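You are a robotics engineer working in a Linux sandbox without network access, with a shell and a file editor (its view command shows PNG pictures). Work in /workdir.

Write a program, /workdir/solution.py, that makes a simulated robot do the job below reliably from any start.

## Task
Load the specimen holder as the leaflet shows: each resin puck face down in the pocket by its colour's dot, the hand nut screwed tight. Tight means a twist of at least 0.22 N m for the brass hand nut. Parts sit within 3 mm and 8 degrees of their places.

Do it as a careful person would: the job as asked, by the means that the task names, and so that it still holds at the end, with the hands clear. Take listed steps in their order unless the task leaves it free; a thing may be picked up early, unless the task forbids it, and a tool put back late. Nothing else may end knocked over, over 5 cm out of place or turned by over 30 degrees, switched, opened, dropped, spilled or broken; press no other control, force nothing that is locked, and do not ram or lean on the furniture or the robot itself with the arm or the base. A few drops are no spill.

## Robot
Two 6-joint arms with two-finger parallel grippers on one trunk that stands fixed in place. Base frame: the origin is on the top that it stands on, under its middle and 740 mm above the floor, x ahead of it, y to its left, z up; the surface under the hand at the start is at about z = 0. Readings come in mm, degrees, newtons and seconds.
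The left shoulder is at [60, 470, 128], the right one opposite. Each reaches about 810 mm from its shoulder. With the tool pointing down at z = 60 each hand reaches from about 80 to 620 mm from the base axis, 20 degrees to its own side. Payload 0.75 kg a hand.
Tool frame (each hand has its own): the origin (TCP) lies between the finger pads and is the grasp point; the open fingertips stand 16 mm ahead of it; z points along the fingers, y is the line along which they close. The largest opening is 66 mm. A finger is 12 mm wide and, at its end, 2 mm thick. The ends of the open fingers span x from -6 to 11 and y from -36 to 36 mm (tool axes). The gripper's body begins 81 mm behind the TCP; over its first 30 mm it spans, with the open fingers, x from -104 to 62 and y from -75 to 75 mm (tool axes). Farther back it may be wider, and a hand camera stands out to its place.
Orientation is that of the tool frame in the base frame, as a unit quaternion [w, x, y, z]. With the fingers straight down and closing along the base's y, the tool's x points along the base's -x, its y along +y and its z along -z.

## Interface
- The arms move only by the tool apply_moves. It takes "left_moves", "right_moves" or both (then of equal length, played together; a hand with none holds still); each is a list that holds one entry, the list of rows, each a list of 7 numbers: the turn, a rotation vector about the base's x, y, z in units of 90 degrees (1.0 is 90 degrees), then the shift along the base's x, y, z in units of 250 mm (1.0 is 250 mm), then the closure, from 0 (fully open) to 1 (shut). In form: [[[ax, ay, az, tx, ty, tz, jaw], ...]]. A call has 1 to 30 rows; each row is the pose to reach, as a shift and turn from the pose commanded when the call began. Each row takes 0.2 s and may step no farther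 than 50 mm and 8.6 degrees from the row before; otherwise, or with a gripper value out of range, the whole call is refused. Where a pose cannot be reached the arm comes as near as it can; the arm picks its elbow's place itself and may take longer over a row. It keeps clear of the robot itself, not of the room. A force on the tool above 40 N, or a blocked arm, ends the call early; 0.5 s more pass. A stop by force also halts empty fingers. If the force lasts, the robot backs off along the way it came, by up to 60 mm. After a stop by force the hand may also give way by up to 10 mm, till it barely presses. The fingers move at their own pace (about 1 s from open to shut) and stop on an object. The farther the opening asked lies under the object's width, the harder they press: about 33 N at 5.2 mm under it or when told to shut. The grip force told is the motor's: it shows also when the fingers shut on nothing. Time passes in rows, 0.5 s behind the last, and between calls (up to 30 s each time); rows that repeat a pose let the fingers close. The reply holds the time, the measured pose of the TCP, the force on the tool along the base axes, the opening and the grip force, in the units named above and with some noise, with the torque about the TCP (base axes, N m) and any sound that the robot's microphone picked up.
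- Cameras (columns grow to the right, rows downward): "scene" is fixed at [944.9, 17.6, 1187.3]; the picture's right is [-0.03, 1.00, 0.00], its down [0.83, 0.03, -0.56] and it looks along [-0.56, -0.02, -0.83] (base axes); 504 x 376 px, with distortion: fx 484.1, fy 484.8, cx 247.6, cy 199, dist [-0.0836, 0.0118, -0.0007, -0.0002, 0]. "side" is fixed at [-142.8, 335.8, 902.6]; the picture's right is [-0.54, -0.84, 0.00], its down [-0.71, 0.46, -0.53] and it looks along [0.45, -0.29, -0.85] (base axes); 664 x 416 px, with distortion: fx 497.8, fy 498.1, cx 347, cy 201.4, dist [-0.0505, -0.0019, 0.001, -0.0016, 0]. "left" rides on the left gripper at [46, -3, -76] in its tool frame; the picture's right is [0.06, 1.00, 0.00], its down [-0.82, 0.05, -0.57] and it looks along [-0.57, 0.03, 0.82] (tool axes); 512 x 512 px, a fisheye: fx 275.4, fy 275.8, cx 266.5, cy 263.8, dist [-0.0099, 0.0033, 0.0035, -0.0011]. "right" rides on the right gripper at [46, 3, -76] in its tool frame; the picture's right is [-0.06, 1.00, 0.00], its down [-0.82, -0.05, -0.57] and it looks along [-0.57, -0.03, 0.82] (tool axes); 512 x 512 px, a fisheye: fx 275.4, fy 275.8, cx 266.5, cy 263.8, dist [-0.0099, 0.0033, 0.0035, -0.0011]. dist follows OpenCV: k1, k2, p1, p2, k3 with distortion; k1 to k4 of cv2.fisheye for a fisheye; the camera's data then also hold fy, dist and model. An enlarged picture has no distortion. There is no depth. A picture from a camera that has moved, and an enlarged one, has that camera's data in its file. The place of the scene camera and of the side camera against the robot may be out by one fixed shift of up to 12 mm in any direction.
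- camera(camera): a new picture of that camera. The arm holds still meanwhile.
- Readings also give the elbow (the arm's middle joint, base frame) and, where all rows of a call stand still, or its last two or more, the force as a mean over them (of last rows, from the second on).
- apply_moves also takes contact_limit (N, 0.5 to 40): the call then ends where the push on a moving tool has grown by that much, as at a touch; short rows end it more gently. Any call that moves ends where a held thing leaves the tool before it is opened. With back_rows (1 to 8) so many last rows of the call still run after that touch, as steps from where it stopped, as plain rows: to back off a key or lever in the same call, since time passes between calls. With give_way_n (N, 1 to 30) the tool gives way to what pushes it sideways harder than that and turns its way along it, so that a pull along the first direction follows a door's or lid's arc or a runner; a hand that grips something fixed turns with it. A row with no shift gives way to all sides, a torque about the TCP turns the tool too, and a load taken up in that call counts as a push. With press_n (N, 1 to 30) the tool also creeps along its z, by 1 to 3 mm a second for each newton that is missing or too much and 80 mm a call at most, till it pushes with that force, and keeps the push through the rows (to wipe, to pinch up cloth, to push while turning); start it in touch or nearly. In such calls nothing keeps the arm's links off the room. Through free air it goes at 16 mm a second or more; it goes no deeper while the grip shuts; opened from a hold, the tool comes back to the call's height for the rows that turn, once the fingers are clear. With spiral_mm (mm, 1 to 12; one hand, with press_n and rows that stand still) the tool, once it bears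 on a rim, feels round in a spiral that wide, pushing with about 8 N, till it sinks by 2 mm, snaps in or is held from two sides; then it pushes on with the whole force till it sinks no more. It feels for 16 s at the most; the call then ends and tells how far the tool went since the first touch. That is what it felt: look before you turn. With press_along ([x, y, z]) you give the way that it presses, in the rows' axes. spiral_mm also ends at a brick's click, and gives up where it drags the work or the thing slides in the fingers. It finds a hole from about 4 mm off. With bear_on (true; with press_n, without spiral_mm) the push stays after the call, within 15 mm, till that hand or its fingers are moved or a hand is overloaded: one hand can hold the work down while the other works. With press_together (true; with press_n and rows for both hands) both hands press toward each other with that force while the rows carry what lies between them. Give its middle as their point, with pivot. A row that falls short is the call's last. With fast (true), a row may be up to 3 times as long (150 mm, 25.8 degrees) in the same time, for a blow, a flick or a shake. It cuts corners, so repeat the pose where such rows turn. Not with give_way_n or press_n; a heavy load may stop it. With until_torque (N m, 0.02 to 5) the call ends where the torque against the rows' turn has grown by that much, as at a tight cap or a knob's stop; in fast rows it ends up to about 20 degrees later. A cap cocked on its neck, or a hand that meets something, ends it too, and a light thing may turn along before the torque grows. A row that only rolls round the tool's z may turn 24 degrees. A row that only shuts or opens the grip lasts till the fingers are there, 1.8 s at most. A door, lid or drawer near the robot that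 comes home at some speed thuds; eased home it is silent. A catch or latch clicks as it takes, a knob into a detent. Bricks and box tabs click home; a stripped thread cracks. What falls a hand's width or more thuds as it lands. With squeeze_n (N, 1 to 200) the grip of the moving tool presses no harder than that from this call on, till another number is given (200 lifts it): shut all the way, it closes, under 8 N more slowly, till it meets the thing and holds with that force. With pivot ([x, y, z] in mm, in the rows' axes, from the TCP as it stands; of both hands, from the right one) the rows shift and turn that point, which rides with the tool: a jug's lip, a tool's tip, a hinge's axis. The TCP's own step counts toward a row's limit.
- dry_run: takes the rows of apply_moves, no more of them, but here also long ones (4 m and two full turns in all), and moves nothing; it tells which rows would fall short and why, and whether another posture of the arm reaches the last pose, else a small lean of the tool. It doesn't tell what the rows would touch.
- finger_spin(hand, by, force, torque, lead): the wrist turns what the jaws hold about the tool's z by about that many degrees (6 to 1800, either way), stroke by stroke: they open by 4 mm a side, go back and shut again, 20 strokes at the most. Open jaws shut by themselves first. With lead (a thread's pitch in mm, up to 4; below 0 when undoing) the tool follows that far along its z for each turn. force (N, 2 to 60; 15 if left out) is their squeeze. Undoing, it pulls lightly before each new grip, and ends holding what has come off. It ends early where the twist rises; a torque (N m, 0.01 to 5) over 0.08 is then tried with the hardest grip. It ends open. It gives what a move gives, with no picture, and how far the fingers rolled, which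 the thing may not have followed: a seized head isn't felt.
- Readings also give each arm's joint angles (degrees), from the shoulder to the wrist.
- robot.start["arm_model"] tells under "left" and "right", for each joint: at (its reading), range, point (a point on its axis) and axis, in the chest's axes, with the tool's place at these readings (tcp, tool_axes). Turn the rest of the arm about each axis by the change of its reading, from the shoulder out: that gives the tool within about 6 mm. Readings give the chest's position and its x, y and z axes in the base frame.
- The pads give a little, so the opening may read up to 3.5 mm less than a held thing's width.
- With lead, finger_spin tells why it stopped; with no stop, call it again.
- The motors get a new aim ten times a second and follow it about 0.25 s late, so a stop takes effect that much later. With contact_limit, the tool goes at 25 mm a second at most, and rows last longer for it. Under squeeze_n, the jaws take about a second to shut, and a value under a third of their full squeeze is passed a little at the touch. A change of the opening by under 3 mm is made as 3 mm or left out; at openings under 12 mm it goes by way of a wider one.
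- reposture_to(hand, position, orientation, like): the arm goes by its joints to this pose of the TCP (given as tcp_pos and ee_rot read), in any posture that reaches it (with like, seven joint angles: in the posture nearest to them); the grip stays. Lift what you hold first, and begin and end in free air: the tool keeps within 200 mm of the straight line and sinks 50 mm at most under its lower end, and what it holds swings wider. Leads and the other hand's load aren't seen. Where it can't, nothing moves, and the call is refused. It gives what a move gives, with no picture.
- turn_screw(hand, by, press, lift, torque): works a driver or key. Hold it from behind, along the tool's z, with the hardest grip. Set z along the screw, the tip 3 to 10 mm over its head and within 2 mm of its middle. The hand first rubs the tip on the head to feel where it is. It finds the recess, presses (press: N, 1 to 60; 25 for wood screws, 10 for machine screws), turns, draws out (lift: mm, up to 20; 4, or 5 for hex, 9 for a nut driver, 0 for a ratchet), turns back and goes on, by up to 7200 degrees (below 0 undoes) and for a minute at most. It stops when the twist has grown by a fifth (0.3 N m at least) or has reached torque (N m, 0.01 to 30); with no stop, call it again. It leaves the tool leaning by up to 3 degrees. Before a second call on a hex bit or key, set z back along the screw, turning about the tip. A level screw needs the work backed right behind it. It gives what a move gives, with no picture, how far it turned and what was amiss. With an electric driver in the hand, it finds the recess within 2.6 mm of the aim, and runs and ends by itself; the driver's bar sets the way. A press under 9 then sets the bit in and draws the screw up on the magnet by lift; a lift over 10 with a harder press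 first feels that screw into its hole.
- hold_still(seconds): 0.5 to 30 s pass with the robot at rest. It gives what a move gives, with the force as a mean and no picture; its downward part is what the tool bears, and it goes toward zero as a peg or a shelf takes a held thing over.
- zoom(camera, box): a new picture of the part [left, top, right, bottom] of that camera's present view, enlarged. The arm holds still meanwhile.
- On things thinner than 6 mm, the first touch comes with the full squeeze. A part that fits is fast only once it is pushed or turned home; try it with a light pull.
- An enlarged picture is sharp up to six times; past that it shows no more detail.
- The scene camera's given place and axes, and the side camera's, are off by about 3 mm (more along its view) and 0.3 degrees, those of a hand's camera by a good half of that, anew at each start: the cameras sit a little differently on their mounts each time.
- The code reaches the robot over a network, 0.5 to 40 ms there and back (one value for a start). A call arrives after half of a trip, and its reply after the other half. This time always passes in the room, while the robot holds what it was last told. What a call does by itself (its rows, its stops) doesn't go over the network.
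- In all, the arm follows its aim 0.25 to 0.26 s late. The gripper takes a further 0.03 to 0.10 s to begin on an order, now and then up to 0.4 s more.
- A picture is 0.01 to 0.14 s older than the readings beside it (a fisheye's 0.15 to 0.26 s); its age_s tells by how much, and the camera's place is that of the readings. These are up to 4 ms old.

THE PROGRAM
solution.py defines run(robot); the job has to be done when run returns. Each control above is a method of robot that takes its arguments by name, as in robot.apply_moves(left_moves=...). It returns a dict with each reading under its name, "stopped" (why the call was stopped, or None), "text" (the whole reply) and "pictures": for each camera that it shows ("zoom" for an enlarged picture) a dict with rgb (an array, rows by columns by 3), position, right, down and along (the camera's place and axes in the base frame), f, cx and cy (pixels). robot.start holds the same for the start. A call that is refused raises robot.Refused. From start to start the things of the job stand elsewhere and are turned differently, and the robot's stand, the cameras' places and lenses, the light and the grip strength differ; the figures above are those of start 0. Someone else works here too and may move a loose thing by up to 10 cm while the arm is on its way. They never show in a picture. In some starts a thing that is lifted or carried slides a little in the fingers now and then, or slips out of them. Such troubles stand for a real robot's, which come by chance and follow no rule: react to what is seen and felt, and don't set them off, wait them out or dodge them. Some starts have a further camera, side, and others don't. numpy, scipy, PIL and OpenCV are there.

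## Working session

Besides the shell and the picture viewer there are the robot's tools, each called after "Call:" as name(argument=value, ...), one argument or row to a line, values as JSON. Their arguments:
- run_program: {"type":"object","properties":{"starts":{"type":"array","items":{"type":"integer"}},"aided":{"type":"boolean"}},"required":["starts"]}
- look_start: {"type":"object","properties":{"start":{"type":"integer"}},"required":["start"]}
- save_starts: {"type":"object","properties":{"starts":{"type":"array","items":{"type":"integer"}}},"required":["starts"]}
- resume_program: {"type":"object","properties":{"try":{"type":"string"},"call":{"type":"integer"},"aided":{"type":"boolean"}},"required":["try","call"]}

Start 0 reads:
time: 0.0
left_tcp_pos: [314.8, 159.2, 225.3]
left_ee_rot: [-0.004, 0.002, 1.0, 0.005]
left_force: [0.1, -0.6, -0.3]
left_wrist_torque: [-0.01, -0.04, -0.01]
left_opening: 66.0
left_gripper_force: 0.1
left_joint angles: [50.6, 8.8, 0.0, 79.3, 0.0, 92.7, 50.4]
left_elbow: [127.0, 388.8, 415.0]
right_tcp_pos: [270.7, -100.0, 276.4]
right_ee_rot: [-0.003, -0.003, 1.0, -0.006]
right_force: [0.0, -0.3, -0.5]
right_wrist_torque: [0.01, 0.02, 0.02]
right_opening: 66.0
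right_gripper_force: 0.0
right_joint angles: [60.3, 15.7, 0.0, 59.8, 0.0, 105.4, 60.0]
right_elbow: [128.1, -350.1, 400.9]
chest position: [0.1, 0.1, 127.9]
chest axes: [[1.0, 0.0, 0.0], [0.0, 1.0, 0.0], [0.0, 0.0, 1.0]]
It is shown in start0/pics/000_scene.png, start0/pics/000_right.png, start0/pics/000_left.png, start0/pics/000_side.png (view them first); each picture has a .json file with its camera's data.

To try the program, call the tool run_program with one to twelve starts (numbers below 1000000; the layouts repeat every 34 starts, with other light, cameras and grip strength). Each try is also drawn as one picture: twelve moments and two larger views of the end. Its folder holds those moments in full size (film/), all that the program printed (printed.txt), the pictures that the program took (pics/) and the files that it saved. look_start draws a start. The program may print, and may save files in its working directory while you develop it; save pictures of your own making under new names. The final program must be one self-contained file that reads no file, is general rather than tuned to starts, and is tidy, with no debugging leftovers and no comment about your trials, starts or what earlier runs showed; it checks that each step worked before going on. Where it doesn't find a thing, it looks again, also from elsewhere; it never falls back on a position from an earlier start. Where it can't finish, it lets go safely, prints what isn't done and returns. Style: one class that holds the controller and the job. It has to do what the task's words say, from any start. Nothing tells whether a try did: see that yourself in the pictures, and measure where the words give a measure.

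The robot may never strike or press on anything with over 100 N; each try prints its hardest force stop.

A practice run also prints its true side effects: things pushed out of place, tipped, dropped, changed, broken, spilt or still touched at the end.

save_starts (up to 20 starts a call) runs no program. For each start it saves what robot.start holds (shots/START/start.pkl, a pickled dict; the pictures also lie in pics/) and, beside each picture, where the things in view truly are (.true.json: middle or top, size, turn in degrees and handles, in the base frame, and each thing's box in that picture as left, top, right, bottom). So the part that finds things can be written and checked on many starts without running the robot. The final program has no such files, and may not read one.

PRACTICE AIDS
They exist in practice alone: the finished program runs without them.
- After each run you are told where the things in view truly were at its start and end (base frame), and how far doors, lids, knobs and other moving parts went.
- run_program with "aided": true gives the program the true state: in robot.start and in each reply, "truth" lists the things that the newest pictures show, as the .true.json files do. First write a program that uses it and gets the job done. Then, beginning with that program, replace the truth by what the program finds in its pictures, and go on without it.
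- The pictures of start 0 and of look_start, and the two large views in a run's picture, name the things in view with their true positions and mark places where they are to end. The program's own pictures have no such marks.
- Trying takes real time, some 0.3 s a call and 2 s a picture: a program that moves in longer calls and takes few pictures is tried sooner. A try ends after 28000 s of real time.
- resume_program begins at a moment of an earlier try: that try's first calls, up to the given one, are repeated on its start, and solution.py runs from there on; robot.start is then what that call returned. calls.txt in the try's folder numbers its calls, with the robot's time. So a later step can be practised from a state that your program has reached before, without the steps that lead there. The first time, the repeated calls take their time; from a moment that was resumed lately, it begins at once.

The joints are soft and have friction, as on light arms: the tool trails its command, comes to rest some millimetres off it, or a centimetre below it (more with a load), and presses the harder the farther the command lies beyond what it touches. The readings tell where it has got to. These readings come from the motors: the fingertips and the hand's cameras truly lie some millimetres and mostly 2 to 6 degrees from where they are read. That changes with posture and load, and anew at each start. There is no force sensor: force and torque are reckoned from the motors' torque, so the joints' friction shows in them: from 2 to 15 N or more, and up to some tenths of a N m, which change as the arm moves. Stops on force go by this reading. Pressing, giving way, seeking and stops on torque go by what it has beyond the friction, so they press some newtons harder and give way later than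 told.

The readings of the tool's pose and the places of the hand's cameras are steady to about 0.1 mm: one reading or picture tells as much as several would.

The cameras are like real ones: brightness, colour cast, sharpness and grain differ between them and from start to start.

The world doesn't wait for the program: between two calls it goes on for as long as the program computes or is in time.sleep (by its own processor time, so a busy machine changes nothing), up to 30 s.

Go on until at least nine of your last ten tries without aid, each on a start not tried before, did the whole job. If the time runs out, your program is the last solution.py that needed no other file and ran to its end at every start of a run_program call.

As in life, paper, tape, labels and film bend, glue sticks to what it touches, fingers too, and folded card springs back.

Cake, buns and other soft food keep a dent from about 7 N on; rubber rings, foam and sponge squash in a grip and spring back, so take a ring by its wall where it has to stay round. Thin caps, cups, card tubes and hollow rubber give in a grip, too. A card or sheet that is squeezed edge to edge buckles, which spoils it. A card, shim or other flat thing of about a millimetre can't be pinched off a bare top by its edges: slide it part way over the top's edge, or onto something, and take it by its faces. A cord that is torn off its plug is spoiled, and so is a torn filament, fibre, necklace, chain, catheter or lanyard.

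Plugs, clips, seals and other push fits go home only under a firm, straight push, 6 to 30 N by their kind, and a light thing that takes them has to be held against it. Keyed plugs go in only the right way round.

```bash
cd /workdir; ls -laR . | head -60; nproc; free -g; python3 -c "import numpy, scipy, cv2, PIL; print(numpy.__version__, scipy.__version__, cv2.__version__, PIL.__version__)"
```

```text
.:
total 16
drwxr-xr-x  4 agent agent 4096 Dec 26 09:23 .
drwxr-xr-x 22 root  root  4096 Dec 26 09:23 ..
drwxr-xr-x  2 agent agent 4096 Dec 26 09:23 pics
drwxr-xr-x  3 agent agent 4096 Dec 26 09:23 start0

./pics:
total 8
drwxr-xr-x 2 agent agent 4096 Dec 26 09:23 .
drwxr-xr-x 4 agent agent 4096 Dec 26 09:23 ..

./start0:
total 12
drwxr-xr-x 3 agent agent 4096 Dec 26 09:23 .
drwxr-xr-x 4 agent agent 4096 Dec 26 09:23 ..
drwxr-xr-x 2 agent agent 4096 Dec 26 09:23 pics

./start0/pics:
total 1396
drwxr-xr-x 2 agent agent   4096 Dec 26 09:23 .
drwxr-xr-x 3 agent agent   4096 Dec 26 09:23 ..
-rw-r--r-- 1 agent agent    272 Jan  1  1970 000_left.json
-rw-r--r-- 1 agent agent 380862 Jan  1  1970 000_left.png
-rw-r--r-- 1 agent agent    272 Jan  1  1970 000_right.json
-rw-r--r-- 1 agent agent 325514 Jan  1  1970 000_right.png
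-rw-r--r-- 1 agent agent    274 Jan  1  1970 000_scene.json
-rw-r--r-- 1 agent agent 294981 Jan  1  1970 000_scene.png
-rw-r--r-- 1 agent agent    276 Jan  1  1970 000_side.json
-rw-r--r-- 1 agent agent 396258 Jan  1  1970 000_side.png
2
               total        used        free      shared  buff/cache   available
Mem:               3           0           3           0           0           3
Swap:              0           0           0
2.3.5 1.16.1 4.12.0 12.3.0
```

View /workdir/start0/pics/000_scene.png

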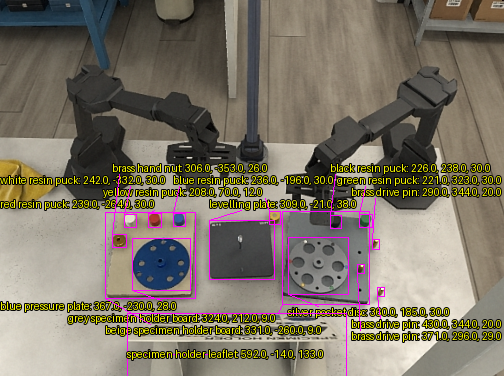

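View /workdir/start0/pics/000_side.png

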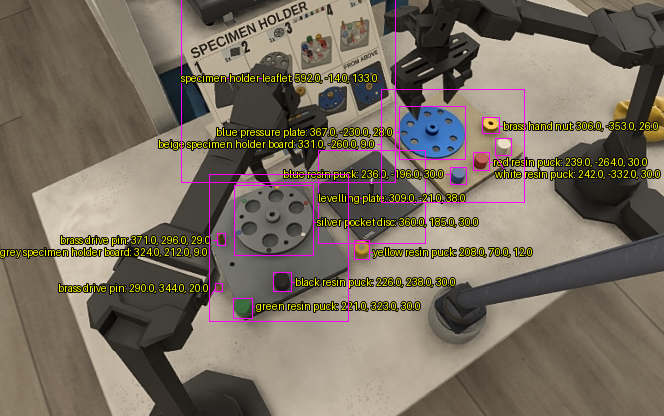

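View /workdir/start0/pics/000_left.png

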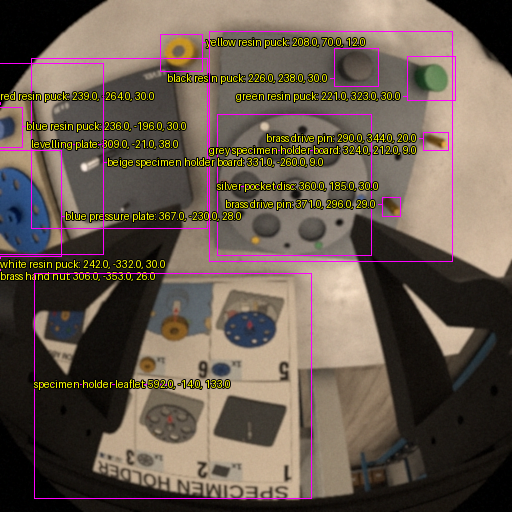

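View /workdir/start0/pics/000_right.png

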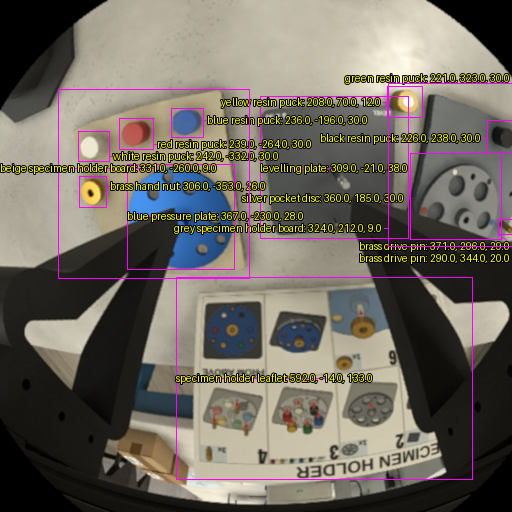

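Call:
save_starts(
  starts=[0,1,2,3,4,5,6,7,8,9,10,11,12,13,14,15,16,17,18,19],
)

```text
shots/0: start.pkl, pics/000_scene.true.json, pics/000_right.true.json, pics/000_left.true.json, pics/000_side.true.json
shots/1: start.pkl, pics/000_scene.true.json, pics/000_right.true.json, pics/000_left.true.json, pics/000_side.true.json
shots/2: start.pkl, pics/000_scene.true.json, pics/000_right.true.json, pics/000_left.true.json, pics/000_side.true.json
shots/3: start.pkl, pics/000_scene.true.json, pics/000_right.true.json, pics/000_left.true.json, pics/000_side.true.json
shots/4: start.pkl, pics/000_scene.true.json, pics/000_right.true.json, pics/000_left.true.json, pics/000_side.true.json
shots/5: start.pkl, pics/000_scene.true.json, pics/000_right.true.json, pics/000_left.true.json, pics/000_side.true.json
shots/6: start.pkl, pics/000_scene.true.json, pics/000_right.true.json, pics/000_left.true.json, pics/000_side.true.json
shots/7: start.pkl, pics/000_scene.true.json, pics/000_right.true.json, pics/000_left.true.json, pics/000_side.true.json
shots/8: start.pkl, pics/000_scene.true.json, pics/000_right.true.json, pics/000_left.true.json, pics/000_side.true.json
shots/9: start.pkl, pics/000_scene.true.json, pics/000_right.true.json, pics/000_left.true.json, pics/000_side.true.json
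shots/10: start.pkl, pics/000_scene.true.json, pics/000_right.true.json, pics/000_left.true.json, pics/000_side.true.json
shots/11: start.pkl, pics/000_scene.true.json, pics/000_right.true.json, pics/000_left.true.json, pics/000_side.true.json
shots/12: start.pkl, pics/000_scene.true.json, pics/000_right.true.json, pics/000_left.true.json, pics/000_side.true.json
shots/13: start.pkl, pics/000_scene.true.json, pics/000_right.true.json, pics/000_left.true.json, pics/000_side.true.json
shots/14: start.pkl, pics/000_scene.true.json, pics/000_right.true.json, pics/000_left.true.json, pics/000_side.true.json
shots/15: start.pkl, pics/000_scene.true.json, pics/000_right.true.json, pics/000_left.true.json, pics/000_side.true.json
shots/16: start.pkl, pics/000_scene.true.json, pics/000_right.true.json, pics/000_left.true.json, pics/000_side.true.json
shots/17: start.pkl, pics/000_scene.true.json, pics/000_right.true.json, pics/000_left.true.json, pics/000_side.true.json
shots/18: start.pkl, pics/000_scene.true.json, pics/000_right.true.json, pics/000_left.true.json, pics/000_side.true.json
shots/19: start.pkl, pics/000_scene.true.json, pics/000_right.true.json, pics/000_left.true.json, pics/000_side.true.json
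```

```bash
cd /workdir; cat start0/pics/*.json; ls -R shots | head -40
```

```text
{"position": [268.5, 155.0, 301.7], "right": [-0.0547, 0.9985, 0.0098], "down": [0.8214, 0.0394, 0.5691], "along": [0.5678, 0.0391, -0.8222], "f": 275.4, "cx": 266.5, "cy": 263.8, "fy": 275.8, "dist": [-0.0099, 0.0033, 0.0035, -0.0011], "model": "fisheye", "age_s": 0.215}{"position": [224.5, -96.9, 352.6], "right": [0.0554, 0.9983, -0.0144], "down": [0.8205, -0.0373, 0.5705], "along": [0.569, -0.0434, -0.8212], "f": 275.4, "cx": 266.5, "cy": 263.8, "fy": 275.8, "dist": [-0.0099, 0.0033, 0.0035, -0.0011], "model": "fisheye", "age_s": 0.21}{"position": [944.9, 17.6, 1187.3], "right": [-0.033, 0.9995, 0.0], "down": [0.8281, 0.0273, -0.5599], "along": [-0.5596, -0.0185, -0.8286], "f": 484.1, "cx": 247.6, "cy": 199.0, "fy": 484.8, "dist": [-0.0836, 0.0118, -0.0007, -0.0002, 0], "model": "radial", "age_s": 0.136}{"position": [-142.8, 335.8, 902.6], "right": [-0.5429, -0.8398, 0.0], "down": [-0.7118, 0.4601, -0.5308], "along": [0.4457, -0.2881, -0.8475], "f": 497.8, "cx": 347.0, "cy": 201.4, "fy": 498.1, "dist": [-0.0505, -0.0019, 0.001, -0.0016, 0], "model": "radial", "age_s": 0.131}shots:
0
1
10
11
12
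13
14
15
16
17
18
19
2
3
4
5
6
7
8
9

shots/0:
pics
start.pkl

shots/0/pics:
000_left.json
000_left.png
000_left.true.json
000_right.json
000_right.png
000_right.true.json
000_scene.json
000_scene.png
000_scene.true.json
000_side.json
000_side.png
000_side.true.json
```

Call:
save_starts(
  starts=[20,21,22,23,24,25,26,27,28,29,30,31,32,33],
)

```text
shots/20: start.pkl, pics/000_scene.true.json, pics/000_right.true.json, pics/000_left.true.json, pics/000_side.true.json
shots/21: start.pkl, pics/000_scene.true.json, pics/000_right.true.json, pics/000_left.true.json, pics/000_side.true.json
shots/22: start.pkl, pics/000_scene.true.json, pics/000_right.true.json, pics/000_left.true.json, pics/000_side.true.json
shots/23: start.pkl, pics/000_scene.true.json, pics/000_right.true.json, pics/000_left.true.json, pics/000_side.true.json
shots/24: start.pkl, pics/000_scene.true.json, pics/000_right.true.json, pics/000_left.true.json, pics/000_side.true.json
shots/25: start.pkl, pics/000_scene.true.json, pics/000_right.true.json, pics/000_left.true.json, pics/000_side.true.json
shots/26: start.pkl, pics/000_scene.true.json, pics/000_right.true.json, pics/000_left.true.json, pics/000_side.true.json
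shots/27: start.pkl, pics/000_scene.true.json, pics/000_right.true.json, pics/000_left.true.json, pics/000_side.true.json
shots/28: start.pkl, pics/000_scene.true.json, pics/000_right.true.json, pics/000_left.true.json, pics/000_side.true.json
shots/29: start.pkl, pics/000_scene.true.json, pics/000_right.true.json, pics/000_left.true.json, pics/000_side.true.json
shots/30: start.pkl, pics/000_scene.true.json, pics/000_right.true.json, pics/000_left.true.json, pics/000_side.true.json
shots/31: start.pkl, pics/000_scene.true.json, pics/000_right.true.json, pics/000_left.true.json, pics/000_side.true.json
shots/32: start.pkl, pics/000_scene.true.json, pics/000_right.true.json, pics/000_left.true.json, pics/000_side.true.json
shots/33: start.pkl, pics/000_scene.true.json, pics/000_right.true.json, pics/000_left.true.json, pics/000_side.true.json
```

```bash
cd /workdir; python3 -c "
import json,pickle
for x in json.load(open('shots/0/pics/000_scene.true.json')).items() if isinstance(json.load(open('shots/0/pics/000_scene.true.json')),dict) else json.load(open('shots/0/pics/000_scene.true.json')): print(x)
s=pickle.load(open('shots/0/start.pkl','rb'))
for k,v in s.items():
    if k!='pictures': print(k,v)
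print({k:{a:(b.shape if hasattr(b,'shape') and a=='rgb' else b) for a,b in v.items()} for k,v in s['pictures'].items()})
"
```

```text
('time_s', 0.0)
('things', [{'name': 'levelling plate', 'centre': [309.0, -21.0, 38.0], 'size': [170.0, 170.0, 75.0], 'yaw': -85.0, 'tilt': 0, 'foot_top_z': [0.0, 75.0], 'box': [209, 220, 274, 279]}, {'name': 'silver pocket disc', 'centre': [360.0, 185.0, 30.0], 'size': [160.0, 160.0, 23.0], 'yaw': -95.0, 'tilt': 0, 'foot_top_z': [18.0, 41.0], 'box': [288, 237, 348, 294]}, {'name': 'brass drive pin', 'centre': [430.0, 344.0, 20.0], 'size': [12.0, 12.0, 40.0], 'yaw': 151.0, 'tilt': 0, 'foot_top_z': [0.0, 40.0], 'box': [377, 287, 384, 296]}, {'name': 'brass drive pin', 'centre': [371.0, 296.0, 29.0], 'size': [12.0, 12.0, 40.0], 'yaw': -95.0, 'tilt': 0, 'foot_top_z': [9.0, 49.0], 'box': [357, 264, 364, 273]}, {'name': 'brass drive pin', 'centre': [290.0, 344.0, 20.0], 'size': [12.0, 12.0, 40.0], 'yaw': -115.0, 'tilt': 0, 'foot_top_z': [0.0, 40.0], 'box': [372, 239, 379, 249]}, {'name': 'red resin puck', 'centre': [239.0, -264.0, 30.0], 'size': [30.0, 30.0, 24.0], 'yaw': -87.0, 'tilt': 0, 'foot_top_z': [18.0, 42.0], 'box': [148, 213, 161, 227]}, {'name': 'yellow resin puck', 'centre': [208.0, 70.0, 12.0], 'size': [30.0, 30.0, 24.0], 'yaw': 106.0, 'tilt': 180, 'foot_top_z': [0.0, 24.0], 'box': [269, 211, 280, 224]}, {'name': 'green resin puck', 'centre': [221.0, 323.0, 30.0], 'size': [30.0, 30.0, 24.0], 'yaw': -81.0, 'tilt': 0, 'foot_top_z': [18.0, 42.0], 'box': [359, 214, 372, 227]}, {'name': 'blue resin puck', 'centre': [236.0, -196.0, 30.0], 'size': [30.0, 30.0, 24.0], 'yaw': -87.0, 'tilt': 0, 'foot_top_z': [18.0, 42.0], 'box': [173, 213, 185, 226]}, {'name': 'black resin puck', 'centre': [226.0, 238.0, 30.0], 'size': [30.0, 30.0, 24.0], 'yaw':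 -151.0, 'tilt': 0, 'foot_top_z': [18.0, 42.0], 'box': [330, 215, 341, 228]}, {'name': 'white resin puck', 'centre': [242.0, -332.0, 30.0], 'size': [30.0, 30.0, 24.0], 'yaw': -87.0, 'tilt': 0, 'foot_top_z': [18.0, 42.0], 'box': [124, 214, 136, 227]}, {'name': 'blue pressure plate', 'centre': [367.0, -230.0, 28.0], 'size': [152.0, 152.0, 20.0], 'yaw': -87.0, 'tilt': 0, 'foot_top_z': [18.0, 38.0], 'box': [132, 238, 190, 290]}, {'name': 'brass hand nut', 'centre': [306.0, -353.0, 26.0], 'size': [36.0, 36.0, 16.0], 'yaw': -76.0, 'tilt': 0, 'foot_top_z': [18.0, 34.0], 'box': [112, 234, 126, 247]}, {'name': 'grey specimen holder board', 'centre': [324.0, 212.0, 9.0], 'size': [220.0, 250.0, 18.0], 'yaw': -95.0, 'tilt': 0, 'foot_top_z': [0.0, 18.0], 'box': [282, 211, 369, 304]}, {'name': 'beige specimen holder board', 'centre': [331.0, -260.0, 9.0], 'size': [220.0, 250.0, 18.0], 'yaw': -87.0, 'tilt': 0, 'foot_top_z': [0.0, 18.0], 'box': [105, 212, 195, 298]}, {'name': 'specimen holder leaflet', 'centre': [592.0, -14.0, 133.0], 'size': [420.0, 193.0, 265.0], 'yaw': -88.0, 'tilt': 0, 'foot_top_z': [0.0, 265.0], 'box': [127, 313, 346, 393]}])
stopped None
text time: 0.0
left_tcp_pos: [314.8, 159.2, 225.3]
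left_ee_rot: [-0.004, 0.002, 1.0, 0.005]
left_force: [0.1, -0.6, -0.3]
left_wrist_torque: [-0.01, -0.04, -0.01]
left_opening: 66.0
left_gripper_force: 0.1
left_joint angles: [50.6, 8.8, 0.0, 79.3, 0.0, 92.7, 50.4]
left_elbow: [127.0, 388.8, 415.0]
right_tcp_pos: [270.7, -100.0, 276.4]
right_ee_rot: [-0.003, -0.003, 1.0, -0.006]
right_force: [0.0, -0.3, -0.5]
right_wrist_torque: [0.01, 0.02, 0.02]
right_opening: 66.0
right_gripper_force: 0.0
right_joint angles: [60.3, 15.7, 0.0, 59.8, 0.0, 105.4, 60.0]
right_elbow: [128.1, -350.1, 400.9]
chest position: [0.1, 0.1, 127.9]
chest axes: [[1.0, 0.0, 0.0], [0.0, 1.0, 0.0], [0.0, 0.0, 1.0]]
time 0.0
left_tcp_pos [314.8, 159.2, 225.3]
left_ee_rot [-0.004, 0.002, 1.0, 0.005]
left_force [0.1, -0.6, -0.3]
left_wrist_torque [-0.01, -0.04, -0.01]
left_opening 66.0
left_gripper_force 0.1
left_joint angles [50.6, 8.8, 0.0, 79.3, 0.0, 92.7, 50.4]
left_elbow [127.0, 388.8, 415.0]
right_tcp_pos [270.7, -100.0, 276.4]
right_ee_rot [-0.003, -0.003, 1.0, -0.006]
right_force [0.0, -0.3, -0.5]
right_wrist_torque [0.01, 0.02, 0.02]
right_opening 66.0
right_gripper_force 0.0
right_joint angles [60.3, 15.7, 0.0, 59.8, 0.0, 105.4, 60.0]
right_elbow [128.1, -350.1, 400.9]
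chest position [0.1, 0.1, 127.9]
chest axes [[1.0, 0.0, 0.0], [0.0, 1.0, 0.0], [0.0, 0.0, 1.0]]
arm_model {'left': {'at': [50.64, 8.84, 0.0, 79.3, 0.03, 92.69, 50.38], 'range': [[-175.0, 175.0], [-104.0, 70.0], [0.0, 0.0], [2.0, 178.0], [-175.0, 175.0], [-105.0, 126.0], [-175.0, 175.0]], 'point': [[60.0, 470.0, -48.0], [60.0, 470.0, 0.0], [60.0, 470.0, 0.0], [126.5, 388.9, 287.3], [253.3, 234.3, 293.8], [316.7, 157.0, 297.1], [315.7, 158.2, 192.3]], 'axis': [[0.0, 0.0, -1.0], [0.7732, 0.6342, 0.0], [0.0, 0.0, 0.0], [0.7732, 0.6342, 0.0], [-0.6339, 0.7728, -0.0325], [0.7732, 0.6342, -0.0005], [0.0095, -0.0109, 0.9999]], 'slides': [False, False, False, False, False, False, False], 'tcp': [314.9, 159.2, 97.3], 'tool_axes': [[-1.0, 0.0037, 0.0088], [0.0038, 0.9999, 0.0108], [-0.0087, 0.0109, -0.9999]]}, 'right': {'at': [60.33, 15.66, 0.0, 59.79, 0.03, 105.41, 59.98], 'range': [[-175.0, 175.0], [-104.0, 70.0], [0.0, 0.0], [2.0, 178.0], [-175.0, 175.0], [-105.0, 126.0], [-175.0, 175.0]], 'point': [[60.0, -470.0, -48.0], [60.0, -470.0, 0.0], [60.0, -470.0, 0.0], [128.5, -349.8, 272.8], [224.3, -181.6, 323.1], [272.2, -97.5, 348.2], [271.4, -98.9, 243.5]], 'axis': [[0.0, 0.0, 1.0], [-0.8689, 0.495, 0.0], [0.0, 0.0, 0.0], [-0.8689, 0.495, 0.0], [0.4792, 0.841, 0.2512], [-0.8689, 0.4949, 0.0004], [-0.0078, -0.0128, -0.9999]], 'slides': [False, False, False, False, False, False, False], 'tcp': [270.7, -100.1, 148.5], 'tool_axes': [[-1.0, -0.0053, 0.0071], [-0.0054, 0.9999, -0.0128], [-0.007, -0.0128, -0.9999]]}}
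{'scene': {'position': array([ 944.9,   17.6, 1187.3]), 'right': array([-0.033 ,  0.9995,  0.    ]), 'down': array([ 0.8281,  0.0273, -0.5599]), 'along': array([-0.5596, -0.0185, -0.8286]), 'f': 484.1, 'cx': 247.6, 'cy': 199.0, 'fy': 484.8, 'dist': array([-0.0836,  0.0118, -0.0007, -0.0002,  0.    ]), 'model': 'radial', 'age_s': 0.136, 'rgb': (376, 504, 3)}, 'right': {'position': array([224.5, -96.9, 352.6]), 'right': array([ 0.0554,  0.9983, -0.0144]), 'down': array([ 0.8205, -0.0373,  0.5705]), 'along': array([ 0.569 , -0.0434, -0.8212]), 'f': 275.4, 'cx': 266.5, 'cy': 263.8, 'fy': 275.8, 'dist': array([-0.0099,  0.0033,  0.0035, -0.0011]), 'model': 'fisheye', 'age_s': 0.21, 'rgb': (512, 512, 3)}, 'left': {'position': array([268.5, 155. , 301.7]), 'right': array([-0.0547,  0.9985,  0.0098]), 'down': array([0.8214, 0.0394, 0.5691]), 'along': array([ 0.5678,  0.0391, -0.8222]), 'f': 275.4, 'cx': 266.5, 'cy': 263.8, 'fy': 275.8, 'dist': array([-0.0099,  0.0033,  0.0035, -0.0011]), 'model': 'fisheye', 'age_s': 0.215, 'rgb': (512, 512, 3)}, 'side': {'position': array([-142.8,  335.8,  902.6]), 'right': array([-0.5429, -0.8398,  0.    ]), 'down': array([-0.7118,  0.4601, -0.5308]), 'along': array([ 0.4457, -0.2881, -0.8475]), 'f': 497.8, 'cx': 347.0, 'cy': 201.4, 'fy': 498.1, 'dist': array([-0.0505, -0.0019,  0.001 , -0.0016,  0.    ]), 'model': 'radial', 'age_s': 0.131, 'rgb': (416, 664, 3)}}
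```

```bash
cd /workdir; mkdir -p v tools; cat > tools/mont.py <<'E'
import sys, cv2, numpy as np
def mont(files, out, cols=3, scale=1.0, labels=None):
    ims=[cv2.imread(f) if isinstance(f,str) else f for f in files]
    ims=[cv2.resize(i,None,fx=scale,fy=scale,interpolation=cv2.INTER_CUBIC if scale>1 else cv2.INTER_AREA) for i in ims]
    h=max(i.shape[0] for i in ims); w=max(i.shape[1] for i in ims)
    rows=(len(ims)+cols-1)//cols
    M=np.zeros((rows*h,cols*w,3),np.uint8)
    for k,i in enumerate(ims):
        r,c=divmod(k,cols); M[r*h:r*h+i.shape[0],c*w:c*w+i.shape[1]]=i
        t=labels[k] if labels else (files[k].split('/')[-1] if isinstance(files[k],str) else str(k))
        cv2.putText(M,t,(c*w+3,r*h+14),0,0.5,(0,255,255),1)
    cv2.imwrite(out,M)
if __name__=='__main__':
    mont(sys.argv[4:],sys.argv[1],int(sys.argv[2]),float(sys.argv[3]))
E
python3 - <<'E'
import sys; sys.path.insert(0,'tools')
from mont import mont
import cv2
mont([cv2.imread(f'shots/{i}/pics/000_scene.png')[130:] for i in range(12)],'v/a.png',3,1.2,[str(i) for i in range(12)])
mont([f'shots/0/pics/000_{c}.png' for c in ['left','right']],'v/b.png',2,1.8)
E
```

```text
(no output)
```

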